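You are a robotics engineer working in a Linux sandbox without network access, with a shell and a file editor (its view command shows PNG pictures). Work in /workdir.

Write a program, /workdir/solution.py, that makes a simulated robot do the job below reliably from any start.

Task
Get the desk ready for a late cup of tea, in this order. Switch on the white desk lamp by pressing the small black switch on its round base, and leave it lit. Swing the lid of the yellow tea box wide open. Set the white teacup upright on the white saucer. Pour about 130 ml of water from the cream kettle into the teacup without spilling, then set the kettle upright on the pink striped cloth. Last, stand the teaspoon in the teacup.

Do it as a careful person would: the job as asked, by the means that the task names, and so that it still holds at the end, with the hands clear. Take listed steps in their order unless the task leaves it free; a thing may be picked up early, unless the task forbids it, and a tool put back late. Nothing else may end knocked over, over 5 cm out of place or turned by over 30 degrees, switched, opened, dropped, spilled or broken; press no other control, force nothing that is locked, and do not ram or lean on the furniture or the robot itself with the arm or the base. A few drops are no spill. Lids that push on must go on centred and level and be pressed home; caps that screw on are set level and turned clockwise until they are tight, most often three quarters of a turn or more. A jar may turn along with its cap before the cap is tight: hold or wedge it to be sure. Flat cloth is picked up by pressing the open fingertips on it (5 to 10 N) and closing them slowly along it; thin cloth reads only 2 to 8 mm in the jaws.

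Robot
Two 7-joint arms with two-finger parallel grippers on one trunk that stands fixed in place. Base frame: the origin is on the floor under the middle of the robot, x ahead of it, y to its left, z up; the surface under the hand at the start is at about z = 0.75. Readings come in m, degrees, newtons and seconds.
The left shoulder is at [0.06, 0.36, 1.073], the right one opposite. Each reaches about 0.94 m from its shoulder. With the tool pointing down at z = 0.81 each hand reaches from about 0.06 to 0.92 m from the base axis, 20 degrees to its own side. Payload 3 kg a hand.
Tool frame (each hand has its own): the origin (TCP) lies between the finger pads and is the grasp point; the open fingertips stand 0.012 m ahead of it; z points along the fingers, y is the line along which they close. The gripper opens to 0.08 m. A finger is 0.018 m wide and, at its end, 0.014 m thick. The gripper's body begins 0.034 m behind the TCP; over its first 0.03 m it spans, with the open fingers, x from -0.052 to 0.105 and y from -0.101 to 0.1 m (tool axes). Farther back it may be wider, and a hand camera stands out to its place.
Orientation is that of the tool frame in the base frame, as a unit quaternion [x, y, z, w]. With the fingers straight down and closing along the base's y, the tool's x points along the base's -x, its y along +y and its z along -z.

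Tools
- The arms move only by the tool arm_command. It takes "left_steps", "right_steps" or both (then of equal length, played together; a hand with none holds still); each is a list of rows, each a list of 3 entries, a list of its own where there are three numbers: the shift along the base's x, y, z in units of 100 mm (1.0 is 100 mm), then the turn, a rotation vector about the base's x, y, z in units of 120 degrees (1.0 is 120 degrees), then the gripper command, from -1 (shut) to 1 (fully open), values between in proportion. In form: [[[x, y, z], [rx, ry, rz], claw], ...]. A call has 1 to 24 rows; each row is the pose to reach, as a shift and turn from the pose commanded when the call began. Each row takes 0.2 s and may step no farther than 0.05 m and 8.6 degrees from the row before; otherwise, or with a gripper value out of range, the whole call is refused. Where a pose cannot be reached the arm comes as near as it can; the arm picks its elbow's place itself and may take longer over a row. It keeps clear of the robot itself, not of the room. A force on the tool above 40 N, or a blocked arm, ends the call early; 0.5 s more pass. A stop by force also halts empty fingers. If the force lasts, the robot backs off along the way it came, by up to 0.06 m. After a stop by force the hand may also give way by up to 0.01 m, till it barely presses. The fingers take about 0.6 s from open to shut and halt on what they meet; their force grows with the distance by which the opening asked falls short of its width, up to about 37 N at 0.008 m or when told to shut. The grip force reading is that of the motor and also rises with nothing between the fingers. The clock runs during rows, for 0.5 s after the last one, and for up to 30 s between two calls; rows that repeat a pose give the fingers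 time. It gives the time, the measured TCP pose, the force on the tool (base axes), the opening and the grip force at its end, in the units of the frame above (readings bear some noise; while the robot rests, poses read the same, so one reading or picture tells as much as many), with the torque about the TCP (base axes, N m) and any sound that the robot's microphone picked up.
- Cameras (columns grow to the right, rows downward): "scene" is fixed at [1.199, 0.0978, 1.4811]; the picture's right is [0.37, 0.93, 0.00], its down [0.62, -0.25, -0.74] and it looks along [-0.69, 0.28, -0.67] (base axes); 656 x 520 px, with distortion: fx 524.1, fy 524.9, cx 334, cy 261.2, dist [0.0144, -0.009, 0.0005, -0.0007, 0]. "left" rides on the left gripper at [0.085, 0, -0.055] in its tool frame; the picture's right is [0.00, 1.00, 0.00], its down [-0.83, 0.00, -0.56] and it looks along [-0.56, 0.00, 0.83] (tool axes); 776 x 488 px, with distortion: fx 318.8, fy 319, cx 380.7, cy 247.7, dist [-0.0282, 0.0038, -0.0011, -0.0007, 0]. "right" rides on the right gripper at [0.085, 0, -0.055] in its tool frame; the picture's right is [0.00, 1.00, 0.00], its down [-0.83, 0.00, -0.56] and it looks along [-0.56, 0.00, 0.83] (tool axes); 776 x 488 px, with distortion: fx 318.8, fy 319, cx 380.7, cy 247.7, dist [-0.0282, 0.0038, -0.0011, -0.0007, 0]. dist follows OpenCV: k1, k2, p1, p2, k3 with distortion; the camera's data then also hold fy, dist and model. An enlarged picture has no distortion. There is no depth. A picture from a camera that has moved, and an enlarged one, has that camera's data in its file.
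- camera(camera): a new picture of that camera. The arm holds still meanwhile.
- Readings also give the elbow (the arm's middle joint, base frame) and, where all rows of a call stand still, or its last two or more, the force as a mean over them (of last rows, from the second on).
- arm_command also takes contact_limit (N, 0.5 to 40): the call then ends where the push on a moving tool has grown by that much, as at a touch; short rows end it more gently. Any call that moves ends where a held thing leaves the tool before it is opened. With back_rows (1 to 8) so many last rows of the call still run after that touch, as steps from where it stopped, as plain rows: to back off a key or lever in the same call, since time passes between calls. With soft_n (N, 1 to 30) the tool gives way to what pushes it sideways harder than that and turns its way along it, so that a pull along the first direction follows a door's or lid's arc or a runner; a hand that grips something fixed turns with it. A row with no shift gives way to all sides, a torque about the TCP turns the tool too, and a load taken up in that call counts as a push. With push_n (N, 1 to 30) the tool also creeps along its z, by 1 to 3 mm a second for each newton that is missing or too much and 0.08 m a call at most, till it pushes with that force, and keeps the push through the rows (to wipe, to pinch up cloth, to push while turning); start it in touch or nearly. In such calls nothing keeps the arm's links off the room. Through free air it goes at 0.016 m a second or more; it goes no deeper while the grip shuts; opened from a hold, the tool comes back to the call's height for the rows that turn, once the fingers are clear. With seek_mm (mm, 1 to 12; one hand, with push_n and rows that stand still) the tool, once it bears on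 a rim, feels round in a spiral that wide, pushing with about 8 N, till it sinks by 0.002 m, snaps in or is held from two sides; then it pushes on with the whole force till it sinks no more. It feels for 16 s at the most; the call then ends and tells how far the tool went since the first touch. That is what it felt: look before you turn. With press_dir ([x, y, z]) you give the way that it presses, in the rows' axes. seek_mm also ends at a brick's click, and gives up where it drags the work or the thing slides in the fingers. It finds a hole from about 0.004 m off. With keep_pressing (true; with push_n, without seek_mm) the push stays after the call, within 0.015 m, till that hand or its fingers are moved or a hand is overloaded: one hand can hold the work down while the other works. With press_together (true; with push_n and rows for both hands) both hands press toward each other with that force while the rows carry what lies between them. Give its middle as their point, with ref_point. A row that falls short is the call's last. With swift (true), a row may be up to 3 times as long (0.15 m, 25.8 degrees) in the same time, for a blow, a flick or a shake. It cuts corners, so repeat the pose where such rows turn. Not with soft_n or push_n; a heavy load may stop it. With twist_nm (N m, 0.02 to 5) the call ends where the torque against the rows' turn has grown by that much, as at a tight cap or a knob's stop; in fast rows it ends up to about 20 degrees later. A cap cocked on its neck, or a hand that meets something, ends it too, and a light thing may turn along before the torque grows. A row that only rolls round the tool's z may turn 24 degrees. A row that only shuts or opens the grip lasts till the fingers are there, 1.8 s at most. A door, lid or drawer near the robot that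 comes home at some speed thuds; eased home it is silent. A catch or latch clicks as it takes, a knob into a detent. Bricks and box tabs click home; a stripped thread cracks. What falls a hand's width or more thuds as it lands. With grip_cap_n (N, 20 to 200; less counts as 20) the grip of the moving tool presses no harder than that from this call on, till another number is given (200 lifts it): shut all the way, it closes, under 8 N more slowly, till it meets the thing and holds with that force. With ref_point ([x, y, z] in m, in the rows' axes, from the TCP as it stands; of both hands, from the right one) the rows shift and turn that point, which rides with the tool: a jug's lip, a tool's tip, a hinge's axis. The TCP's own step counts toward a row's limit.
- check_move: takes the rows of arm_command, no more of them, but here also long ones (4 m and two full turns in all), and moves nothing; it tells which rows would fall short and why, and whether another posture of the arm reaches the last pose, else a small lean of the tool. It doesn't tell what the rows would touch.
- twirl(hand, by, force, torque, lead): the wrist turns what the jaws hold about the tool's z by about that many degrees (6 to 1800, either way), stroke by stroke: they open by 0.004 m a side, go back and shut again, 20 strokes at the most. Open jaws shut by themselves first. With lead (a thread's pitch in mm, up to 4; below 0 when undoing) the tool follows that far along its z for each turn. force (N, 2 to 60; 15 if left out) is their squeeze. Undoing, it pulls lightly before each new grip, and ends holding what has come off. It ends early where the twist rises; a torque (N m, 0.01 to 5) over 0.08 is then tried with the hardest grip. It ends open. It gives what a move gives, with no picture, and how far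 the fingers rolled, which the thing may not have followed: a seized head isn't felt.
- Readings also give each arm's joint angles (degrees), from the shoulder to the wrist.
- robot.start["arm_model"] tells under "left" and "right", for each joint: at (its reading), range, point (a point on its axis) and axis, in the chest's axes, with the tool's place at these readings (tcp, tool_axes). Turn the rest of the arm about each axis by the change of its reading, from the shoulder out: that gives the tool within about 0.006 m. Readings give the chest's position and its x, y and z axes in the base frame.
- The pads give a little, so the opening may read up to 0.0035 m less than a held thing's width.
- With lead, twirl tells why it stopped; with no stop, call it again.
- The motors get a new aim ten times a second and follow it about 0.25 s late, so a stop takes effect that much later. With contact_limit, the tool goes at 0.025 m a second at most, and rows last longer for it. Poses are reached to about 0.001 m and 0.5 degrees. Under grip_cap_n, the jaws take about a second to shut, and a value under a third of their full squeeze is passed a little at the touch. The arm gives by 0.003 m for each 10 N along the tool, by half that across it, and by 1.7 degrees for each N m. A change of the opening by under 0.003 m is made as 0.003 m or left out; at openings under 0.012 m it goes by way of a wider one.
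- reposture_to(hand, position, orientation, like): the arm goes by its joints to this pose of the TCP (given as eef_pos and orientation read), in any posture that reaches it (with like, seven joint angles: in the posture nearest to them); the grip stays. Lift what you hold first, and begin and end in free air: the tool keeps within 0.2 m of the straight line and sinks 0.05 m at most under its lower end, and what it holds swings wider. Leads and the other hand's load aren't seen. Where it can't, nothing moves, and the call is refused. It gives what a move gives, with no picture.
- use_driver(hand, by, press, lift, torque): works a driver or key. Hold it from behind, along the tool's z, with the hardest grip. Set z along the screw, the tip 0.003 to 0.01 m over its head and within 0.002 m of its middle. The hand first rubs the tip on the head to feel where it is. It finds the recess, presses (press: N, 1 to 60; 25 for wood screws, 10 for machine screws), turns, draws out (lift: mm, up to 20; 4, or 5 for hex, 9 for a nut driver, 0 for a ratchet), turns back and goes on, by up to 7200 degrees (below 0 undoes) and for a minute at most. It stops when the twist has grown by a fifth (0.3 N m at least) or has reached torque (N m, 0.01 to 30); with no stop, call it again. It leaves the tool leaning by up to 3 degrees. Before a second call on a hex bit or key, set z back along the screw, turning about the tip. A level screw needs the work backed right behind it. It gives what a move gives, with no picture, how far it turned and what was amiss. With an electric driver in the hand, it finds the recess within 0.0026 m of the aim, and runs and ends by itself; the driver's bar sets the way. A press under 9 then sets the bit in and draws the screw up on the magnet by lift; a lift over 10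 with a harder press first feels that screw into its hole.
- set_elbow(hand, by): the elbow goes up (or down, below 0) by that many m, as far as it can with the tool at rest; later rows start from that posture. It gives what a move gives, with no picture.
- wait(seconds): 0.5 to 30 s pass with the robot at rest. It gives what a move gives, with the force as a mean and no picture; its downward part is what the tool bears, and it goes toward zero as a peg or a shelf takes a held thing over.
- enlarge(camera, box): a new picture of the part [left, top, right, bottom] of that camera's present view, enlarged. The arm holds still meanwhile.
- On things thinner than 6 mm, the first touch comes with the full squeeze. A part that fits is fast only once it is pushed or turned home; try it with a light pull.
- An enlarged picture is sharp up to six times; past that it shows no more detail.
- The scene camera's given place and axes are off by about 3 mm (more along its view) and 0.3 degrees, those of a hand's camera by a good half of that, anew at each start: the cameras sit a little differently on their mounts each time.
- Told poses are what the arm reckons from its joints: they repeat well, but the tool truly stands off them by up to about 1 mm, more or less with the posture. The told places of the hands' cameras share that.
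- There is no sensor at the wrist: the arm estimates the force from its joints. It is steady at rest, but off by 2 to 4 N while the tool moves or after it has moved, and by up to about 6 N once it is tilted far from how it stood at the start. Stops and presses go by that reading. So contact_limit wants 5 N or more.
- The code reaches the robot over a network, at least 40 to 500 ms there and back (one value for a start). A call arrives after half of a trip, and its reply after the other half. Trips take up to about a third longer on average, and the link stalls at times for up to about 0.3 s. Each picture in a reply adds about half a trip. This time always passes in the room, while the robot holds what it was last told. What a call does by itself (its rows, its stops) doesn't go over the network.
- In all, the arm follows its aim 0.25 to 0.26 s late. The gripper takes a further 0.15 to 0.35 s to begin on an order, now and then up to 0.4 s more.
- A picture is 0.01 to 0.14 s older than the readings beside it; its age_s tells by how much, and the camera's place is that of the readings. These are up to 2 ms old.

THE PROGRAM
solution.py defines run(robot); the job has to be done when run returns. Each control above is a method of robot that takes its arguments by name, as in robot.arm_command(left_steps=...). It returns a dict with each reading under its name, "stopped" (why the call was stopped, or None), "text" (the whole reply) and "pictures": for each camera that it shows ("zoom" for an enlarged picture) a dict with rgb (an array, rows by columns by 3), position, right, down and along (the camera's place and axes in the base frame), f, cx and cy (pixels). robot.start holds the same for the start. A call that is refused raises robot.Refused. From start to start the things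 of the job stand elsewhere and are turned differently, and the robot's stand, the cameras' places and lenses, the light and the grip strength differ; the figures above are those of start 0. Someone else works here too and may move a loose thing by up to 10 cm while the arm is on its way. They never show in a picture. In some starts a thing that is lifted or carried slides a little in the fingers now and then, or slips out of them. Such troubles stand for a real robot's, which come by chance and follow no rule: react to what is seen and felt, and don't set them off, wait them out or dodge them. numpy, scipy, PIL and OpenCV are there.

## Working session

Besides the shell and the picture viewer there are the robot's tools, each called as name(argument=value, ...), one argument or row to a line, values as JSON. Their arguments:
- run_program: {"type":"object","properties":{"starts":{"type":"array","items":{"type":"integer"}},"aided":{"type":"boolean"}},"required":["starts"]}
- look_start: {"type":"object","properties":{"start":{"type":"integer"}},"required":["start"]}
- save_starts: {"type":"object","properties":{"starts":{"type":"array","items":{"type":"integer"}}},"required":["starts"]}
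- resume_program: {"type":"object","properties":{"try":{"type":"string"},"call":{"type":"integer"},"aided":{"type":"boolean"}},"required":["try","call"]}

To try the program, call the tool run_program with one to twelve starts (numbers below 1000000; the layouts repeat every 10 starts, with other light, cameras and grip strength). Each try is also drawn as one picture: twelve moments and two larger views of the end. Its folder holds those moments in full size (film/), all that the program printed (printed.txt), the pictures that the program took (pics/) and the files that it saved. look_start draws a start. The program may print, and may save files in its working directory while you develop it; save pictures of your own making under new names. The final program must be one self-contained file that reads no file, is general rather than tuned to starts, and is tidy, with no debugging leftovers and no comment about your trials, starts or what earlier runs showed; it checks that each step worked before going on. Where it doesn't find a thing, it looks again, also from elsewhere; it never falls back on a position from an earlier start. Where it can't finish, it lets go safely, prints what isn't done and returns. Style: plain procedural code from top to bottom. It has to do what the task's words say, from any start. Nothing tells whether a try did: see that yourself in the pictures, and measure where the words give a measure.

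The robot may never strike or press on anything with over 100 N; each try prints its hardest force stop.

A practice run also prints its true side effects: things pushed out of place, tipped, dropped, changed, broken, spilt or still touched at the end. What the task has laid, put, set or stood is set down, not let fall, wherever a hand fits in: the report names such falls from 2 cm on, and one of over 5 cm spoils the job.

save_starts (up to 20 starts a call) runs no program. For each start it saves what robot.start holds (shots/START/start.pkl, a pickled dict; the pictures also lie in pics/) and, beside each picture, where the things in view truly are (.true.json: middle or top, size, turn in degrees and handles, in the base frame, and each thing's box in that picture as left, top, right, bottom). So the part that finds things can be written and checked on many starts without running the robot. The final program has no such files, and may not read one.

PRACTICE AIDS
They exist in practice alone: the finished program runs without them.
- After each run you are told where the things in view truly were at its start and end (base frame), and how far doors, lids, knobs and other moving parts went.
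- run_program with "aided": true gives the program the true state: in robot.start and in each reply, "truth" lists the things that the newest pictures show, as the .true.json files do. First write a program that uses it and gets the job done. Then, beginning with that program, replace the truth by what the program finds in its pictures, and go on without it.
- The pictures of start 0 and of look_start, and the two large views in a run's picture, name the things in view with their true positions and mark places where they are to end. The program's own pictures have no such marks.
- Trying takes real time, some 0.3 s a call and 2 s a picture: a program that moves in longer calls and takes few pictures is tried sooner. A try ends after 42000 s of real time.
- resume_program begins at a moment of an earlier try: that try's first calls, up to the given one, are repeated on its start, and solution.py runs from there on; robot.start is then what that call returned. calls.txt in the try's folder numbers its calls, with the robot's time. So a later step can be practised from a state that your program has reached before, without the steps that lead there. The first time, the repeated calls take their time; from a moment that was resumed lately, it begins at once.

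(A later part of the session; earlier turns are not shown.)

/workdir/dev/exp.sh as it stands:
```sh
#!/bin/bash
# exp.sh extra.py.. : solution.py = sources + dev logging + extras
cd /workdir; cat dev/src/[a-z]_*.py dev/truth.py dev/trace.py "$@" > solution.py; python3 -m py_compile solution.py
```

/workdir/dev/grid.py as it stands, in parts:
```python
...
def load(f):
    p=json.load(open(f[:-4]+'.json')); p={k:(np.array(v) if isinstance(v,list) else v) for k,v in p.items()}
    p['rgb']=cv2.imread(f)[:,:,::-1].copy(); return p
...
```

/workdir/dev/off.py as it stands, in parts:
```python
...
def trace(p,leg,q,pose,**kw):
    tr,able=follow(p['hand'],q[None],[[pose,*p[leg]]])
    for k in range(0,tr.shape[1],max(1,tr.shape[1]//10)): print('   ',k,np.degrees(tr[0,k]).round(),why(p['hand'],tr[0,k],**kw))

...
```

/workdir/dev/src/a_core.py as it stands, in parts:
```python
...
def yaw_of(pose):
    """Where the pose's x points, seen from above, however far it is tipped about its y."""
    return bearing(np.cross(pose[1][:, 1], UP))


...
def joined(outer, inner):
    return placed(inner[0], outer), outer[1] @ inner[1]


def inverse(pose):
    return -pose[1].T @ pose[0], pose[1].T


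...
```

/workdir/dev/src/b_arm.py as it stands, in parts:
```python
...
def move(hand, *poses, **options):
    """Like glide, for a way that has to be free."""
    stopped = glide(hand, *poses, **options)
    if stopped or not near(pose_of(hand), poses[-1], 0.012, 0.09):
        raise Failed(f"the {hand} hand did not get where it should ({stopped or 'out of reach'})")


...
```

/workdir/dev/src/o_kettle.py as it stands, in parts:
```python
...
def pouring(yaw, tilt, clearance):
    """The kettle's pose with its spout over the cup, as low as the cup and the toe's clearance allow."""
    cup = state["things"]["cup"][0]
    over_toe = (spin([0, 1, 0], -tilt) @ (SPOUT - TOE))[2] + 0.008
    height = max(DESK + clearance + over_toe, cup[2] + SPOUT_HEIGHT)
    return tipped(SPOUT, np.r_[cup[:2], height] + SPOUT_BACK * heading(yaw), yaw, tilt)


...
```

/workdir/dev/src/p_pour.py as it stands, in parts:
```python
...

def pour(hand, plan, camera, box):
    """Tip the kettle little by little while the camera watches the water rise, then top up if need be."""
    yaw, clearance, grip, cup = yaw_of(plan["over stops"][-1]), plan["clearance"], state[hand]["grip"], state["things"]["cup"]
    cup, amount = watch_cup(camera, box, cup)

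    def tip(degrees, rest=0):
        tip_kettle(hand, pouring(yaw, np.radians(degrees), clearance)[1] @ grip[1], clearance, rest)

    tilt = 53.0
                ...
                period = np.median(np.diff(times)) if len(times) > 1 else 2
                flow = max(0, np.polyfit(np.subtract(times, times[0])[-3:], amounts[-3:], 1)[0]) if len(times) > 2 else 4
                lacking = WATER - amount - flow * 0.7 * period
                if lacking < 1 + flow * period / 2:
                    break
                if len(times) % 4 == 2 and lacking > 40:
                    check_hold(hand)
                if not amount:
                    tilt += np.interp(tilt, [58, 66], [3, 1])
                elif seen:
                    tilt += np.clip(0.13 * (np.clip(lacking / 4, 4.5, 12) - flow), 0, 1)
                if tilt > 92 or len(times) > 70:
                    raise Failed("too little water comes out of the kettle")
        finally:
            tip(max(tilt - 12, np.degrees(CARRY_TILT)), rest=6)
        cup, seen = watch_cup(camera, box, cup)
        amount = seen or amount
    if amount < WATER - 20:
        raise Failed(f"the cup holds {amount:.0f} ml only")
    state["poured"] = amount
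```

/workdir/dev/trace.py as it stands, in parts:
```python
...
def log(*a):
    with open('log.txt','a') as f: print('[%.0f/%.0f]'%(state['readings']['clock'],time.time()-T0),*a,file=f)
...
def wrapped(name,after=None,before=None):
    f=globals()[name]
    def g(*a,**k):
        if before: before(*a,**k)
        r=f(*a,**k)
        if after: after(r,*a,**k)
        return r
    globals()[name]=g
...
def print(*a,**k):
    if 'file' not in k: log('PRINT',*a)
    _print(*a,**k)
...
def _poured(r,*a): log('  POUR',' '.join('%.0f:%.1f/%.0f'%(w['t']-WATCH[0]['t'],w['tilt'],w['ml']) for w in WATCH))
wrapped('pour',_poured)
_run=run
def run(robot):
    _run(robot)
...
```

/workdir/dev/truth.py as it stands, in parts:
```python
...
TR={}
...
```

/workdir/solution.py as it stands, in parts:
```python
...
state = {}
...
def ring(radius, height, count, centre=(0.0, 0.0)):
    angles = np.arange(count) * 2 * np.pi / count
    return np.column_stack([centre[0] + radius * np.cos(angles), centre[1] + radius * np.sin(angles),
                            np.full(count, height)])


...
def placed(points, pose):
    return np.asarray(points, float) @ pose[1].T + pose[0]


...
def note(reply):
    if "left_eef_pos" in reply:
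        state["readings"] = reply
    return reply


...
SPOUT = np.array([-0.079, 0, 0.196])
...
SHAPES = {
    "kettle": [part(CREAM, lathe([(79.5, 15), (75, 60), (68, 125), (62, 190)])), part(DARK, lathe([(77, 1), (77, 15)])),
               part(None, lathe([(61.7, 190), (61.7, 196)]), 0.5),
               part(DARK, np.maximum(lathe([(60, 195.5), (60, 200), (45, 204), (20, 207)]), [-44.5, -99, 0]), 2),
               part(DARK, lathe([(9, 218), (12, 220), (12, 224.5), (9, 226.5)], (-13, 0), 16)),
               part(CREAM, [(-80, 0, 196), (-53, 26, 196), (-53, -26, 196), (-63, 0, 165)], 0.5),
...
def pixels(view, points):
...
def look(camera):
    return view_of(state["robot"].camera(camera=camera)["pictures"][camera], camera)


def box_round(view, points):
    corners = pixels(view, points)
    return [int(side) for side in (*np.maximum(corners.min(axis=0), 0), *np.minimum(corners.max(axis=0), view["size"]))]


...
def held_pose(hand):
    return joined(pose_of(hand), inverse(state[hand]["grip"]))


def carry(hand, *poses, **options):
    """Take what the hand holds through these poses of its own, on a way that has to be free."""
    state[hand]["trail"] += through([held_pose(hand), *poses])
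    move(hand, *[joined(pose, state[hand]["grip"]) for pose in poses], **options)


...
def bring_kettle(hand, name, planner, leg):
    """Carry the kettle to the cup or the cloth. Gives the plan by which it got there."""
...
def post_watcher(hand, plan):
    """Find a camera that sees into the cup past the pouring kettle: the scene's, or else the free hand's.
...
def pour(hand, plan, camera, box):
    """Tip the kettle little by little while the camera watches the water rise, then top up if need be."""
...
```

```bash
cd /workdir; cat dev/truth.py; sed -n 555,606p solution.py; sed -n 274,311p solution.py; sed -n 1305,1335p solution.py
```

```text
# ---- dev only
import time
TR={}
_note=note
def note(reply):
    for t in reply.get('truth',[]) or []: TR[t['name']]=t
    return _note(reply)
def true_things(T=None):
    T=T or TR; out={}
    def f(n,name,off):
        if n in T:
            a=np.radians(T[n]['yaw']); out[name]=standing((np.array(T[n]['centre'])-off*heading(a))[:2],a,T[n]['foot_top_z'][0]-DESK)
    f('kettle','kettle',0.031); f('teacup','cup',0.013); f('saucer','saucer',0); f('teaspoon','spoon',0)
    if 'dish cloth' in T:
        c=np.array(T['dish cloth']['corners']); out['cloth']=standing(c.mean(axis=0)[:2],bearing(c[1]-c[0]))
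    l=T.get('tea box lid')
    if l:
        fr=-unit(np.cross(l['axis'],UP)); a=bearing(fr); out['box']=standing((np.array(l['pivot'])+0.030*fr)[:2],a)
        if 'tea box' in T:
            b=np.radians(T['tea box']['yaw']); a=b+np.round((a-b)/(np.pi/2))*np.pi/2
            out['box']=standing(np.array(T['tea box']['centre'][:2]),a)
    if 'desk lamp switch' in T and l:
        if 'lampyaw' not in state: state['lampyaw']=np.round(a/(np.pi/4))*(np.pi/4)-np.radians(55)
        ya=state['lampyaw']; sw=np.array(T['desk lamp switch']['centre'])
        out['lamp']=standing((sw-0.055*heading(ya+np.radians(58)))[:2],ya)
    return out
def begin_true(robot):
    state.update({'robot':robot,'random':np.random.default_rng(0),'things':{},'lid open':False,'free spots':[],'poured':0,'doubt':0,'attempt':0,'scene eyes':[],'exact':{},'misses':{n:[] for n in THINGS},'views':[]}); note(robot.start)
    learn_arms(robot.start); state['things'].update(true_things())
    for h in HANDS: state[h]['opening']=float(reading(h,'width'))
    state['scene eye']=np.array((robot.start['pictures'] if 'scene' in robot.start.get('pictures',{}) else robot.camera(camera='scene')['pictures'])['scene']['position'])
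    "spoon": np.array([[x, 0, 0.006, 0.005] for x in (-0.066, -0.045, 0, 0.02)] + [[x, 0, 0.008, 0.011] for x in (0.04, 0.058)]),
}
# What the jaws read when they hold a thing, and how far they are opened to take it.
WIDTHS = {"kettle": (0.018, 0.028), "cup": (0.0005, 0.009), "spoon": (0.0003, 0.012)}
OPENINGS = {"kettle": 0.046, "cup": 0.03, "spoon": 0.03}

SWITCH = np.array([0.029, 0.0466, 0.023])
SHADE = np.array([[0.187, 0, 0.42, 0.05], [0.215, 0, 0.345, 0.08]])
HINGE = np.array([-0.03, 0, 0.05])
WELL = 0.006
SPOUT = np.array([-0.079, 0, 0.196])
TOE = np.array([-0.071, 0, 0])
SPOON_TIP = np.array([0.07, 0, 0.008])


def obstacles():
    """The cylinders, in the base frame, of all that stands about and is not in a hand."""
    things = dict(state["things"])
    things["lamp base"] = things.get("lamp")
    things["lid"] = things.get("box") if state["lid open"] else None
    cylinders = {"trunk": TRUNK, **{name: [space] for name, space in UNSEEN.items() if name not in things}}
    for name, shape in BULK.items():
        if things.get(name) is not None and name not in (state["left"]["holds"], state["right"]["holds"]):
            cylinders[name] = [(*placed([foot, top], things[name]), radius) for foot, top, radius in shape]
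    return cylinders


def load_of(name, grip):
    """The thing's balls in the tool frame; grip is the tool's pose in the thing's frame."""
    return np.column_stack([placed(LOADS[name][:, :3], inverse(grip)), LOADS[name][:, 3]])


def sight_gap(eyes, points, centres, radii):
    """How far the lines from the eyes to the points pass from the balls: (eyes, points, balls)."""
    rays = points[None] - eyes[:, None]
    lengths = np.linalg.norm(rays, axis=-1, keepdims=True)
    offsets = centres[None] - eyes[:, None]
    along = (rays / lengths) @ np.swapaxes(offsets, 1, 2)
    beyond = along - np.clip(along, 0, lengths)
    squares = (offsets ** 2).sum(axis=-1)[:, None] - along ** 2 + beyond ** 2
    return np.sqrt(np.maximum(squares, 0)) - radii


# ---------------------------------------------------------------- how the things look

# Colours as their middle and their spread in log brightness, in warmth, which the lamp changes
# much, and in the tint from green to purple, which stays.
COLOUR_AXES = np.float32([[1, 0, 0], [0, 0.8, 0.6], [0, -0.6, 0.8]])
PALE, CREAM, DARK, YELLOW, PINK, STEEL, WOOD = range(7)
COLOURS = [((5.05, -0.02, 0), (0.95, 0.43, 0.12)), ((4.95, 0.03, -0.05), (0.9, 0.3, 0.11)), ((3.8, -0.06, 0.01), (0.95, 0.42, 0.22)),
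           ((4.6, 0.75, -0.85), (1.5, 0.5, 0.42)), ((5.0, 0.1, 0.36), (0.9, 0.27, 0.18)), ((4.9, -0.05, -0.01), (1.5, 0.29, 0.17)),
           ((4.8, 0.48, -0.3), (1.2, 0.55, 0.25))]
def room(hand, joints, touching=(), gone=(), floor=0.04, opening=None, load=None):
    """The least gap, for each posture, between the arm and the things, the desk and the robot.

    Fingers and load may touch the things named in touching, and the hand may come close to them;
    those in gone are not there. Hand and load keep floor over the desk; with None only the
    hand's body has to stay off it.
    """
    shape = joints.shape[:-1]
    joints = joints.reshape(-1, 7)
    if len(joints) > 600:
        own_loads = load is not None and load.ndim == 3
        return np.concatenate([
            room(hand, joints[i:i + 600], touching, gone, floor, opening, load[i:i + 600] if own_loads else load)
            for i in range(0, len(joints), 600)]).reshape(shape)
    centres, radii = arm_balls(hand, joints, opening, load)
    elbow, wrist, palm, fingers = np.cumsum([len(part) for part in (SHOULDER_BALLS, ELBOW_BALLS, WRIST_BALLS, HAND_BALLS)])
    height = centres[..., 2] - radii - DESK
    theirs, their_radii = arm_balls(other_hand(hand), posture(other_hand(hand))[None])
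    gaps = [height[:, elbow:palm].min(axis=1) - 0.03, height[:, palm:fingers].min(axis=1) + 0.005,
            0.95 - (np.abs(centres[..., 1]) + radii).max(axis=1),
            ball_gap(centres[:, wrist:], radii[wrist:], centres[:, :elbow], radii[:elbow]) - 0.035,
            ball_gap(centres[:, palm:], radii[palm:], centres[:, elbow:wrist], radii[elbow:wrist]) + 0.01,
            ball_gap(centres[:, elbow:], radii[elbow:], theirs[:, :elbow], their_radii[:elbow]) - 0.005,
            ball_gap(centres[:, elbow:], radii[elbow:], theirs[:, elbow:], their_radii[elbow:]) - 0.02]
    if floor is not None:
        gaps.append(height[:, palm:].min(axis=1) - floor + 0.015)
    least, most = centres.min(axis=0) - radii[:, None] - 0.05, centres.max(axis=0) + radii[:, None] + 0.05
    for name, cylinders in obstacles().items():
        for foot, top, radius in () if name in gone else cylinders:
            close = (most > np.minimum(foot, top) - radius) & (least < np.maximum(foot, top) + radius)
            close = np.flatnonzero(close.all(axis=1))
            close = close[(close >= elbow) & ((close < fingers) | (name not in touching))]
            if len(close):
                gap = cylinder_gap(centres[:, close], foot, top, radius) - radii[close]
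                gaps.append(np.where((close >= palm) & (name in touching), 3 * gap + 0.012, gap).min(axis=1))
    return np.min(gaps, axis=0).reshape(shape)


def plan_grasp(name, grips, stations):
    """Plans that end with the open fingers round the thing.

    Each of the grips is a dict: the tool's pose in the thing's frame, a cost and perhaps the nudge that the
    closing fingers give the thing. A station lies so far back and up from the grip.
    """
    choices = []
    for option in grips:
        aim = joined(joined(state["things"][name], option.get("nudge", UNMOVED)), option["grip"])
        first, *others = [raised(backed(aim, back), up) for back, up in stations]
        choices.append(dict(option, pose=first, stations=others, aim=aim, opening=OPENINGS[name]))
    plans = open_plans(choices, seeds=max(16, 500 // len(choices)), opening=OPENINGS[name])
    return extend(plans, "in", lambda plan: [dict(way=[*plan["stations"], plan["aim"]])],
                  touching=(name,), floor=None, opening=OPENINGS[name])


def plan_carry(plans, name, leg, options, count=30, touching=()):
    """Add a leg with the thing in the hand; options(plan, its pose) lists dicts with the thing's stops."""
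    def tool_options(plan):
        return [{**option, leg + " stops": option["stops"], "way": [joined(stop, plan["grip"]) for stop in option["stops"]]}
                for option in options(plan, joined(plan["pose"], inverse(plan["grip"])))]

    return extend(plans, leg, tool_options, count, touching=touching, gone=(name,), floor=None,
                  opening=np.mean(WIDTHS[name]), load=lambda plan: load_of(name, plan["grip"]))


def plan_release(plans, name, touching=()):
    return extend(plans, "out", lambda plan: [dict(way=[backed(plan["pose"], 0.07)])],
                  touching=touching, gone=(name,), floor=None, opening=OPENINGS[name])
```

```bash
cd /workdir; sed -n 443,497p solution.py; sed -n 1013,1026p solution.py; cat > dev/sp0.py <<'E'

# ---- dev only: keep the state as the pour begins, and picture the surroundings before and after
def around(tag):
    c=state['things']['cup']
    for cam in ('scene',)+((state['watcher'],) if state['watcher']!='scene' else ()):
        v=look(cam); q=pixels(v,placed(ring(0.17,0,16),c)); h,w=v['tones'].shape[:2]
        box=state.setdefault('box '+cam,[int(max(q[:,0].min(),0)),int(max(q[:,1].min(),0)),int(min(q[:,0].max(),w-1)),int(min(q[:,1].max(),h-1))])
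        r=note(state['robot'].enlarge(camera=cam,box=box)); cv2.imwrite(f'{tag}_{cam}.png',r['pictures']['zoom']['rgb'][...,::-1])
def _tipped(r,hand,axes,clearance,rest=0):
    k=held_pose(hand); s=placed(SPOUT,k)-state['things']['cup'][0]; SP.append('%.0f:%.0f'%(np.degrees(np.arccos(k[1][2,2])),1000*s[2]))
SP=[]
wrapped('tip_kettle',_tipped)
def pour_part(hand,plan,camera,box):
    pour(hand,plan,camera,box)
    carry(hand,*plan['back stops'][-2:],step=0.01,angle=0.05)
    around('after'); log('SPOUT',' '.join(SP))
class Enough(BaseException): pass
def fill_cup(hand):
    plan=bring_kettle(hand,'cup',plan_pour,'over')
    camera,box=post_watcher(hand,plan); state['watcher']=camera
    around('before')
    keepers={k:v for k,v in state.items() if k not in ('robot','views')}
    pickle.dump(dict(state=keepers,args=(hand,plan,camera,box),TR=TR,box=SHAPES['box']),open('state.pkl','wb')); log('SAVED at',state['readings']['clock'])
    pour_part(hand,plan,camera,box)
    raise Enough
_run3=run
def run(robot):
    try: _run3(robot)
    except Enough: pass
E
bash dev/exp.sh dev/sp0.py; echo built
```

```text
# ---------------------------------------------------------------- moving

def note(reply):
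    if "left_eef_pos" in reply:
        state["readings"] = reply
    return reply


def reading(hand, name):
    return np.array(state["readings"][hand + "_" + name], float)


def posture(hand):
    return np.radians(reading(hand, "joint angles"))


def pose_of(hand):
    return reading(hand, "eef_pos"), Rotation.from_quat(reading(hand, "orientation")).as_matrix()


def play(hand, poses, **options):
    """Take the tool through these poses, one row each. Gives the reason if it was stopped."""
    claw = float(np.clip(state[hand]["opening"] / 0.04 - 1, -1, 1))
    for first in range(0, len(poses), 24):
        place, axes = pose_of(hand)
        if not near((place, axes), poses[first], 0.048, 0.147):
            return "out of reach"
        rows = [[(10 * (p - place)).tolist(), (np.degrees(turn_between(axes, r)) / 120).tolist(), claw]
                for p, r in poses[first:first + 24]]
        stopped = note(state["robot"].arm_command(**{hand + "_steps": rows}, **options))["stopped"]
        if stopped:
            return stopped
    return None


def glide(hand, *poses, step=0.02, angle=np.radians(5), rest=1, **options):
    """Go straight from pose to pose. Gives the reason if it was stopped."""
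    way = through([pose_of(hand), *poses], step, angle)
    return play(hand, way + way[-1:] * rest, **options)


def move(hand, *poses, **options):
    """Like glide, for a way that has to be free."""
    stopped = glide(hand, *poses, **options)
    if stopped or not near(pose_of(hand), poses[-1], 0.012, 0.09):
        raise Failed(f"the {hand} hand did not get where it should ({stopped or 'out of reach'})")


def set_jaws(hand, opening, rows=4, **options):
    state[hand]["opening"] = opening
    play(hand, [pose_of(hand)] * rows, **options)
    return float(reading(hand, "width"))


def swing(hand, goal, depth=0):
def look(camera):
    return view_of(state["robot"].camera(camera=camera)["pictures"][camera], camera)


def box_round(view, points):
    corners = pixels(view, points)
    return [int(side) for side in (*np.maximum(corners.min(axis=0), 0), *np.minimum(corners.max(axis=0), view["size"]))]


def enlarged(camera, box):
    return view_of(state["robot"].enlarge(camera=camera, box=box)["pictures"]["zoom"], camera)


def within(place, distance):
built
```

```bash
cd /workdir; python3 - <<'E'
s=open('dev/sp0.py').read()
s=s.replace("v=look(cam); q=pixels(v,placed(ring(0.17,0,16),c)); h,w=v['tones'].shape[:2]\n        box=state.setdefault('box '+cam,[int(max(q[:,0].min(),0)),int(max(q[:,1].min(),0)),int(min(q[:,0].max(),w-1)),int(min(q[:,1].max(),h-1))])","box=state.setdefault('box '+cam,box_round(look(cam),placed(ring(0.17,0,16),c)))")
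open('dev/sp0.py','w').write(s)
E
bash dev/exp.sh dev/sp0.py; grep -n "box_round(look(cam)" solution.py
```

```text
2268:        box=state.setdefault('box '+cam,box_round(look(cam),placed(ring(0.17,0,16),c)))
```

run_program(
  starts=[86376,42732],
  aided=true,
)

```text
start 86376: the program ran to its end; ended at 323 s after 176 calls; force stops 0; side effects: kettle tipped; kettle is still touched; picture: runs/047_start86376/film.png
truly, at the start (base frame, m): desk lamp switch middle [0.893, -0.166, 0.772], slid to -0.0 (shut 0.0, open 0.002); tea box lid middle [0.649, -0.12, 0.8], turned to -0.0 degrees (shut 0.0, open 115.0); teacup middle [0.452, -0.094, 0.781], turned -145.0 degrees; saucer middle [0.57, -0.29, 0.76], turned -90.0 degrees; kettle middle [0.391, -0.29, 0.848], turned 0.0 degrees; dish cloth middle [0.41, -0.5, 0.753], its own corners [[0.334, -0.423, 0.751], [0.333, -0.43, 0.753], [0.337, -0.429, 0.754], [0.341, -0.426, 0.756]], 27% lying open; teaspoon middle [0.615, -0.45, 0.757], turned -21.0 degrees; kettle lid middle [0.363, -0.289, 0.949], turned to -0.0 degrees (shut 0.0, open 82.0); kettle switch middle [0.415, -0.387, 0.772], turned to -0.0 degrees (shut 0.0, open 14.0); scale power key middle [0.588, -0.554, 0.766], slid to -0.0 (shut 0.0, open 0.002); tea box middle [0.65, -0.12, 0.774], turned -90.0 degrees
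truly, at the end (base frame, m): desk lamp switch middle [0.893, -0.166, 0.772], slid to -0.0 (shut 0.0, open 0.002); tea box lid middle [0.7, -0.12, 0.829], turned to 109.2 degrees (shut 0.0, open 115.0); teacup middle [0.565, -0.297, 0.787], turned -109.0 degrees; saucer middle [0.57, -0.29, 0.76], turned -90.0 degrees; kettle middle [0.43, -0.377, 0.953], turned -149.0 degrees; dish cloth middle [0.41, -0.5, 0.753], its own corners [[0.334, -0.423, 0.751], [0.333, -0.43, 0.753], [0.337, -0.429, 0.754], [0.341, -0.426, 0.756]], 27% lying open; teaspoon middle [0.615, -0.45, 0.757], turned -21.0 degrees; kettle lid middle [0.512, -0.332, 1.0], turned to -0.0 degrees (shut 0.0, open 82.0); kettle switch middle [0.319, -0.327, 0.923], turned to -0.0 degrees (shut 0.0, open 14.0); vacuum packet of tea middle [0.661, -0.149, 0.775], turned -89.0 degrees; vacuum packet of tea middle [0.66, -0.12, 0.775], turned -90.0 degrees; vacuum packet of tea middle [0.66, -0.149, 0.759], turned -90.0 degrees; tea box middle [0.66, -0.12, 0.774], turned -90.0 degrees; vacuum packet of tea middle [0.661, -0.092, 0.775], turned -89.0 degrees; vacuum packet of tea middle [0.661, -0.12, 0.759], turned -89.0 degrees; game console middle [0.74, -0.31, 0.767], turned -90.0 degrees
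truly, parts that move: desk lamp switch slides from 0 (shut) to 2 (open) mm: -0 at the start, -0 to 2 on the way, -0 at the end; tea box lid turns from 0 (shut) to 115 (open) degrees: -0 at the start, -0 to 109.2 on the way, 109.2 at the end; kettle lid turns from 0 (shut) to 82 (open) degrees: -0 at the start, -0 to -0 on the way, -0 at the end; kettle switch turns from 0 (shut) to 14 (open) degrees: -0 at the start, -0 to -0 on the way, -0 at the end; scale power key slides from 0 (shut) to 2 (open) mm: -0 at the start, -0 to -0 on the way, -0 at the end; scale tare key slides from 0 (shut) to 2 (open) mm: -0 at the start, -0 to -0 on the way, -0 at the end

start 42732: the program ran to its end; ended at 299 s after 170 calls; force stops 0; side effects: kettle tipped; kettle is still touched; picture: runs/047_start42732/film.png
truly, at the start (base frame, m): desk lamp switch middle [0.893, -0.166, 0.772], slid to -0.0 (shut 0.0, open 0.002); tea box lid middle [0.649, -0.12, 0.8], turned to -0.0 degrees (shut 0.0, open 115.0); teacup middle [0.485, -0.103, 0.781], turned 21.0 degrees; saucer middle [0.57, -0.29, 0.76], turned -90.0 degrees; kettle middle [0.391, -0.29, 0.848], turned 0.0 degrees; dish cloth middle [0.41, -0.5, 0.753], its own corners [[0.334, -0.423, 0.751], [0.333, -0.43, 0.753], [0.337, -0.429, 0.754], [0.341, -0.426, 0.756]], 27% lying open; teaspoon middle [0.6, -0.44, 0.757], turned 90.0 degrees; kettle lid middle [0.363, -0.289, 0.949], turned to -0.0 degrees (shut 0.0, open 82.0); kettle switch middle [0.415, -0.387, 0.772], turned to -0.0 degrees (shut 0.0, open 14.0); scale power key middle [0.588, -0.554, 0.766], slid to -0.0 (shut 0.0, open 0.002); scale tare key middle [0.573, -0.665, 0.766], slid to -0.0 (shut 0.0, open 0.002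); tea box middle [0.65, -0.12, 0.774], turned -90.0 degrees; desk scale middle [0.656, -0.62, 0.759], turned -98.0 degrees; game console middle [0.74, -0.31, 0.767], turned -90.0 degrees
truly, at the end (base frame, m): desk lamp switch middle [0.893, -0.166, 0.772], slid to -0.0 (shut 0.0, open 0.002); tea box lid middle [0.702, -0.119, 0.83], turned to 106.2 degrees (shut 0.0, open 115.0); teacup middle [0.583, -0.287, 0.787], turned -1.0 degrees; saucer middle [0.57, -0.29, 0.76], turned -90.0 degrees; kettle middle [0.474, -0.422, 0.955], turned -128.0 degrees; dish cloth middle [0.41, -0.5, 0.753], its own corners [[0.334, -0.423, 0.751], [0.333, -0.43, 0.753], [0.337, -0.429, 0.754], [0.341, -0.426, 0.756]], 27% lying open; teaspoon middle [0.6, -0.44, 0.757], turned 90.0 degrees; kettle lid middle [0.531, -0.346, 1.0], turned to -0.0 degrees (shut 0.0, open 82.0); kettle switch middle [0.353, -0.422, 0.923], turned to -0.0 degrees (shut 0.0, open 14.0); scale power key middle [0.588, -0.554, 0.766], slid to -0.0 (shut 0.0, open 0.002); scale tare key middle [0.573, -0.665, 0.766], slid to -0.0 (shut 0.0, open 0.002); desk scale middle [0.656, -0.62, 0.759], turned -98.0 degrees; game console middle [0.74, -0.31, 0.767], turned -90.0 degrees; wallet middle [0.775, -0.45, 0.759], turned -78.0 degrees
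truly, parts that move: desk lamp switch slides from 0 (shut) to 2 (open) mm: -0 at the start, -0 to 2 on the way, -0 at the end; tea box lid turns from 0 (shut) to 115 (open) degrees: -0 at the start, -0 to 106.2 on the way, 106.2 at the end; kettle lid turns from 0 (shut) to 82 (open) degrees: -0 at the start, -0 to -0 on the way, -0 at the end; kettle switch turns from 0 (shut) to 14 (open) degrees: -0 at the start, -0 to -0 on the way, -0 at the end; scale power key slides from 0 (shut) to 2 (open) mm: -0 at the start, -0 to -0 on the way, -0 at the end; scale tare key slides from 0 (shut) to 2 (open) mm: -0 at the start, -0 to -0 on the way, -0 at the end
```

```bash
cd /workdir; for d in runs/047_*; do echo == $d; ls $d; grep -a "clear\|watcher\|SAVED\|POUR \|SPOUT" $d/log.txt | cut -c1-700; t=$(grep -a SAVED $d/log.txt | awk '{print $NF}'); awk -v t=$t '$2>t-2 && $2<t+2.5' $d/calls.txt; done
cat > dev/spv.py <<'E'
import sys,glob,cv2,numpy as np
# spv.py out base dir.. : after-pictures, one row of cameras for each try
out,dirs=sys.argv[1],sys.argv[2:]
tiles=[]
for d in dirs:
    for f in sorted(glob.glob(d+'/after_*.png')):
        a=cv2.imread(f); s=min(660/a.shape[1],520/a.shape[0]); a=cv2.resize(a,None,fx=s,fy=s,interpolation=cv2.INTER_AREA)
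        g=a.astype(np.float32); a=np.clip(g+1.2*(g-cv2.GaussianBlur(g,(0,0),8)),0,255).astype(np.uint8)
        t=np.zeros((520,660,3),np.uint8); t[:a.shape[0],:a.shape[1]]=a; cv2.putText(t,f[5:],(4,16),0,0.5,(0,0,255),1); tiles.append(t)
n=3 if len(tiles)!=4 else 2
while len(tiles)%n: tiles.append(tiles[0]*0)
cv2.imwrite(out,np.vstack([np.hstack(tiles[i:i+n]) for i in range(0,len(tiles),n)]))
E
python3 dev/spv.py /tmp/sp.png runs/047_*
```

```text
== runs/047_start42732
after_scene.png
before_scene.png
calls.txt
dump.pkl
film
film.png
log.txt
pics
printed.txt
solution.py
state.pkl
watch.pkl
[194/306] POUR THE WATER
[194/319]   plan get at the kettle right ease 0.80 cost 0.87 clear 0.044
[234/373]   plan bring the kettle to the cup right ease 0.89 cost 0.44 clear 0.044
[252/414]   watcher scene dist 1.01 el 52 cup [4 1 0] scene shift [[8, -6], [9, -4], [11, -4], [7, -6]]
[252/416] SAVED at 252.1
[295/1824]   POUR 0:0.0/0 0:0.0/0 5:52.6/0 6:56.2/0 8:59.1/0 10:61.6/0 11:64.0/0 12:65.3/0 14:67.3/0 16:68.0/0 17:68.7/0 18:69.9/0 20:70.5/0 22:71.6/0 23:72.1/0 24:73.4/0 26:75.2/15 28:76.0/31 29:76.3/58 30:76.4/69 32:75.9/85 34:76.0/94 35:76.4/98 36:76.2/103 38:77.1/110 39:76.8/114 40:76.6/125 43:64.6/126
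[298/1862] SPOUT 53:159 56:149 59:139 62:133 64:125 65:121 67:115 68:111 69:110 70:106 70:104 72:100 72:98 73:94 75:88 76:86 76:85 76:84 76:87 76:85 76:85 76:85 77:83 77:82 77:84 65:123
101 252.1 s arm_command
102 252.3 s camera
103 253.0 s camera
104 253.3 s camera
105 253.7 s camera
106 254.5 s camera
== runs/047_start86376
after_left.png
after_scene.png
before_left.png
before_scene.png
calls.txt
dump.pkl
film
film.png
log.txt
pics
printed.txt
solution.py
state.pkl
watch.pkl
[187/291] POUR THE WATER
[187/304]   plan get at the kettle right ease 0.73 cost 0.97 clear 0.044
[229/362]   plan bring the kettle to the cup right ease 0.77 cost 0.54 clear 0.044
[260/420]   watcher left dist 0.30 el 52 cup [ 0 -1  0] scene shift [[-1, 0], [0, 0], [2, -3], [1, -1]]
[260/426] SAVED at 260.0
[318/2404]   POUR 0:0.0/0 0:0.0/0 5:52.8/0 6:55.7/0 9:59.5/0 11:62.8/0 13:64.2/0 14:66.0/0 17:67.5/0 19:68.4/0 20:69.2/0 22:70.3/0 25:70.2/0 26:71.3/0 28:72.2/0 30:73.2/0 32:74.3/22 34:75.1/50 36:75.2/48 37:75.6/52 40:75.9/62 42:76.8/76 43:77.8/85 45:78.2/102 47:77.8/110 48:78.2/117 50:78.2/116 52:78.4/121 53:79.0/118 55:79.3/131 58:67.9/138
[321/2457] SPOUT 53:158 56:149 60:139 63:129 64:124 66:119 68:113 68:111 69:108 70:105 70:105 71:101 72:99 73:95 74:91 75:89 75:88 76:87 76:86 77:83 78:80 78:78 78:79 78:79 78:79 78:78 79:75 79:75 68:113
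101 260.0 s reposture_to
102 260.3 s camera
103 260.8 s enlarge
104 261.4 s camera
105 262.0 s enlarge
106 262.4 s camera
```

View /tmp/sp.png

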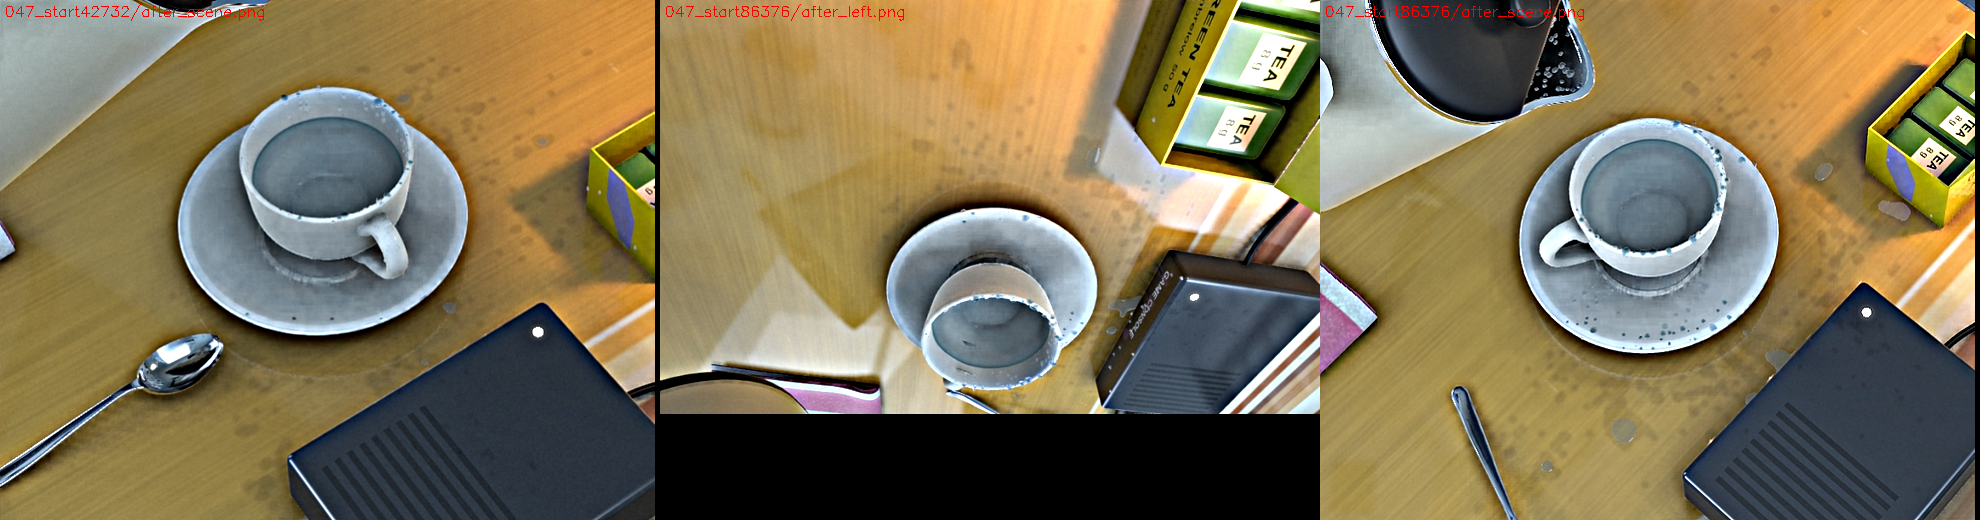

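```bash
cd /workdir; cat > dev/spr.sh <<'E'
#!/bin/bash
# spr.sh try variant.py : program that resumes at the start of the pour
cd /workdir; python3 - "$1" <<'P' > /tmp/blob.py
import sys,pickle,base64,zlib
d=pickle.load(open(f'runs/{sys.argv[1]}/state.pkl','rb'))
d['state']['readings']={k:v for k,v in d['state']['readings'].items() if k!='pictures'}
print("import base64,zlib\nBLOB=%r"%base64.b64encode(zlib.compress(pickle.dumps(d))))
print('''
def run(robot):
    d=pickle.loads(zlib.decompress(base64.b64decode(BLOB))); state.update(d['state']); state['robot']=robot; state['views']=[]; TR.update(d['TR']); SHAPES['box']=d['box']; note(robot.start)
    hand,plan,camera,box=d['args']; variant(plan); pour_part(hand,plan,camera,box)
''')
P
cat dev/src/[a-z]_*.py dev/truth.py dev/trace.py dev/sp0.py /tmp/blob.py "$2" > solution.py; python3 -m py_compile solution.py; ls -la solution.py
E
cat > /tmp/v1.py <<'E'
def variant(plan):
    global SPOUT_BACK
    SPOUT_BACK=0.03
E
bash dev/spr.sh 047_start86376 /tmp/v1.py
```

```text
-rw-r--r-- 1 agent agent 146510 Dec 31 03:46 solution.py
```

resume_program(
  try="047_start86376",
  call=105,
  aided=true,
)

```text
start 86376: the program ran to its end; ended at 317 s after 63 calls; force stops 0; side effects: kettle tipped; kettle is still touched; picture: runs/048_start86376/film.png
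truly, at the start (base frame, m): desk lamp switch middle [0.893, -0.166, 0.772], slid to -0.0 (shut 0.0, open 0.002); tea box lid middle [0.649, -0.12, 0.8], turned to -0.0 degrees (shut 0.0, open 115.0); teacup middle [0.452, -0.094, 0.781], turned -145.0 degrees; saucer middle [0.57, -0.29, 0.76], turned -90.0 degrees; kettle middle [0.391, -0.29, 0.848], turned 0.0 degrees; dish cloth middle [0.41, -0.5, 0.753], its own corners [[0.334, -0.423, 0.751], [0.333, -0.43, 0.753], [0.337, -0.429, 0.754], [0.341, -0.426, 0.756]], 27% lying open; teaspoon middle [0.615, -0.45, 0.757], turned -21.0 degrees; kettle lid middle [0.363, -0.289, 0.949], turned to -0.0 degrees (shut 0.0, open 82.0); kettle switch middle [0.415, -0.387, 0.772], turned to -0.0 degrees (shut 0.0, open 14.0); scale power key middle [0.588, -0.554, 0.766], slid to -0.0 (shut 0.0, open 0.002); tea box middle [0.65, -0.12, 0.774], turned -90.0 degrees
truly, at the end (base frame, m): desk lamp switch middle [0.893, -0.166, 0.772], slid to -0.0 (shut 0.0, open 0.002); tea box lid middle [0.7, -0.12, 0.829], turned to 109.2 degrees (shut 0.0, open 115.0); teacup middle [0.565, -0.297, 0.787], turned -109.0 degrees; saucer middle [0.57, -0.29, 0.76], turned -90.0 degrees; kettle middle [0.429, -0.376, 0.954], turned -149.0 degrees; dish cloth middle [0.41, -0.5, 0.753], its own corners [[0.334, -0.423, 0.751], [0.333, -0.43, 0.753], [0.337, -0.429, 0.754], [0.341, -0.426, 0.756]], 27% lying open; teaspoon middle [0.615, -0.45, 0.757], turned -21.0 degrees; kettle lid middle [0.511, -0.331, 1.0], turned to -0.0 degrees (shut 0.0, open 82.0); kettle switch middle [0.318, -0.327, 0.923], turned to -0.0 degrees (shut 0.0, open 14.0); vacuum packet of tea middle [0.661, -0.149, 0.775], turned -89.0 degrees;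 vacuum packet of tea middle [0.66, -0.12, 0.775], turned -90.0 degrees; vacuum packet of tea middle [0.66, -0.149, 0.759], turned -90.0 degrees; tea box middle [0.66, -0.12, 0.774], turned -90.0 degrees; vacuum packet of tea middle [0.661, -0.092, 0.775], turned -89.0 degrees; vacuum packet of tea middle [0.661, -0.12, 0.759], turned -89.0 degrees; game console middle [0.74, -0.31, 0.767], turned -90.0 degrees
truly, parts that move: desk lamp switch slides from 0 (shut) to 2 (open) mm: -0 at the start, -0 to 2 on the way, -0 at the end; tea box lid turns from 0 (shut) to 115 (open) degrees: -0 at the start, -0 to 109.2 on the way, 109.2 at the end; kettle lid turns from 0 (shut) to 82 (open) degrees: -0 at the start, -0 to -0 on the way, -0 at the end; kettle switch turns from 0 (shut) to 14 (open) degrees: -0 at the start, -0 to -0 on the way, -0 at the end; scale power key slides from 0 (shut) to 2 (open) mm: -0 at the start, -0 to -0 on the way, -0 at the end; scale tare key slides from 0 (shut) to 2 (open) mm: -0 at the start, -0 to -0 on the way, -0 at the end
```

```bash
cd /workdir; grep -a "POUR \|SPOUT" runs/048_*/log.txt | cut -c1-600; python3 dev/spv.py /tmp/sp.png runs/047_start86376 runs/048_*
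cat > /tmp/v2.py <<'E'
def variant(plan):
    pass
def tip_kettle(hand, axes, clearance, rest=0):
    kettle = joined((np.zeros(3), axes), inverse(state[hand]["grip"]))
    wanted = pouring(yaw_of(kettle), np.arctan2(kettle[1][2, 0], kettle[1][2, 2]), clearance)
    goal=(placed(SPOUT, wanted) - placed(SPOUT, kettle), axes)
    if rest: move(hand, goal, step=0.025, angle=0.11, rest=rest)
    else: move(hand, goal, step=0.002, angle=np.radians(0.4), rest=0)
    _tipped(None,hand,axes,clearance); TILT[0]=np.degrees(np.arccos(held_pose(hand)[1][2,2]))
import inspect
E
python3 - <<'E'
s=open('dev/src/p_pour.py').read()
s=s[s.index('def pour('):]
s=s.replace("np.interp(tilt, [58, 66], [3, 1])","np.interp(tilt, [58, 66], [3, 0.55])").replace("np.clip(0.13 * (np.clip(lacking / 4, 4.5, 12) - flow), 0, 1)","np.clip(0.13 * (np.clip(lacking / 4, 4.5, 6) - flow) + 0.2, 0, 0.6)").replace("len(times) > 70","len(times) > 100")
open('/tmp/v2.py','a').write(s+"\nwrapped('pour',_poured)\n")
E
bash dev/spr.sh 047_start86376 /tmp/v2.py
```

```text
[312/5062]   POUR 0:0.0/0 2:52.7/0 4:55.8/0 6:60.1/0 8:62.8/0 10:64.3/0 11:66.4/0 14:67.4/0 16:68.2/0 17:69.0/0 19:70.1/0 22:70.4/0 23:71.6/0 25:72.1/0 26:73.3/0 29:74.5/29 31:75.2/38 32:75.1/56 34:75.9/68 37:75.3/77 38:76.1/89 40:76.4/86 42:77.7/99 43:77.8/103 45:78.3/113 46:78.4/119 50:66.3/126
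[315/5196] SPOUT 53:158 56:149 60:137 63:128 64:124 66:118 67:113 68:112 69:109 70:105 70:103 72:101 72:98 73:94 74:91 75:89 75:88 76:87 75:87 76:85 76:84 78:81 78:78 78:78 78:78 66:118
-rw-r--r-- 1 agent agent 148902 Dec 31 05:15 solution.py
```

View /tmp/sp.png

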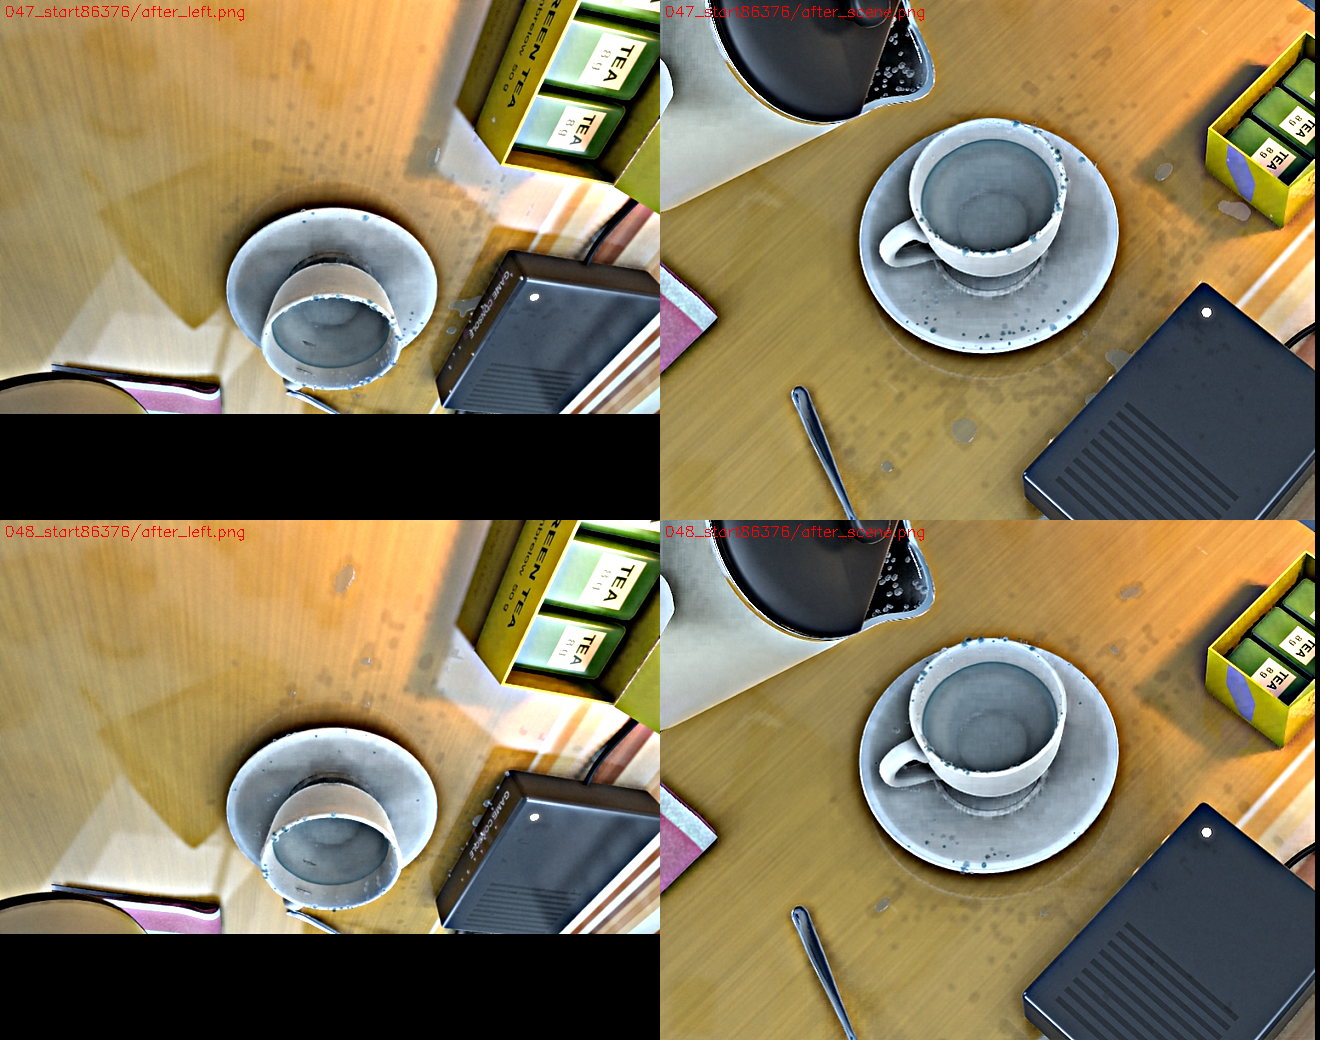

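```bash
cd /workdir; cp dev/old/final_a.py solution.py; for n in 039 042 043 044 045 046 047 048; do ls -ld --time-style=+%d_%H:%M runs/${n}_* | awk '{print $6}' | sort | sed -n '1p;$p' | tr '\n' ' '; echo $n; done; nproc; uptime; for d in runs/044_*; do echo $d $(grep -a "bring the kettle to the cup" $d/log.txt | tail -1 | awk '{print $NF}') $(grep -a " POUR " $d/log.txt | tail -1 | tr ' ' '\n' | grep -v '/0$' | head -7 | tr '\n' ' '); done
```

```text
30_17:56 30_18:08 039
30_22:09 30_22:09 042
30_22:16 30_22:20 043
30_22:55 31_00:04 044
31_01:19 31_01:36 045
31_02:45 31_02:59 046
31_03:35 31_03:45 047
31_05:13 31_05:13 048
2
 05:15:42 up 1 day,  2:16,  0 users,  load average: 0.10, 0.04, 0.01
runs/044_start70
runs/044_start71 0.014 [327/3660] POUR 28:74.1/19 29:75.2/27 30:75.6/55
runs/044_start72 0.044 [320/3973] POUR 26:73.7/1 28:74.7/20 30:75.3/30
runs/044_start73 0.044 [310/3547] POUR 27:75.5/38 28:75.5/65 29:75.3/82
runs/044_start74 0.014 [331/3679] POUR 25:73.9/4 27:75.4/29 29:75.8/50
runs/044_start75 0.014 [361/3830] POUR 33:73.7/22 36:74.7/52 38:74.6/74
runs/044_start76 0.044 [311/3398] POUR 24:74.7/18 25:75.5/36 26:75.9/65
runs/044_start77 0.014 [355/3775] POUR 28:74.0/4 30:75.3/24 31:76.1/39
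runs/044_start78 0.014 [291/3589] POUR 29:74.1/10 30:74.8/27 32:75.6/58
runs/044_start79 0.044 [358/3464] POUR 22:76.0/27 24:76.6/37 25:76.6/58
```

save_starts(
  starts=[302,312,322,332,342,352,306,316,326,336,346,356],
)

```text
shots/302: start.pkl, pics/000_scene.true.json, pics/000_right.true.json, pics/000_left.true.json
shots/312: start.pkl, pics/000_scene.true.json, pics/000_right.true.json, pics/000_left.true.json
shots/322: start.pkl, pics/000_scene.true.json, pics/000_right.true.json, pics/000_left.true.json
shots/332: start.pkl, pics/000_scene.true.json, pics/000_right.true.json, pics/000_left.true.json
shots/342: start.pkl, pics/000_scene.true.json, pics/000_right.true.json, pics/000_left.true.json
shots/352: start.pkl, pics/000_scene.true.json, pics/000_right.true.json, pics/000_left.true.json
shots/306: start.pkl, pics/000_scene.true.json, pics/000_right.true.json, pics/000_left.true.json
shots/316: start.pkl, pics/000_scene.true.json, pics/000_right.true.json, pics/000_left.true.json
shots/326: start.pkl, pics/000_scene.true.json, pics/000_right.true.json, pics/000_left.true.json
shots/336: start.pkl, pics/000_scene.true.json, pics/000_right.true.json, pics/000_left.true.json
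shots/346: start.pkl, pics/000_scene.true.json, pics/000_right.true.json, pics/000_left.true.json
shots/356: start.pkl, pics/000_scene.true.json, pics/000_right.true.json, pics/000_left.true.json
```

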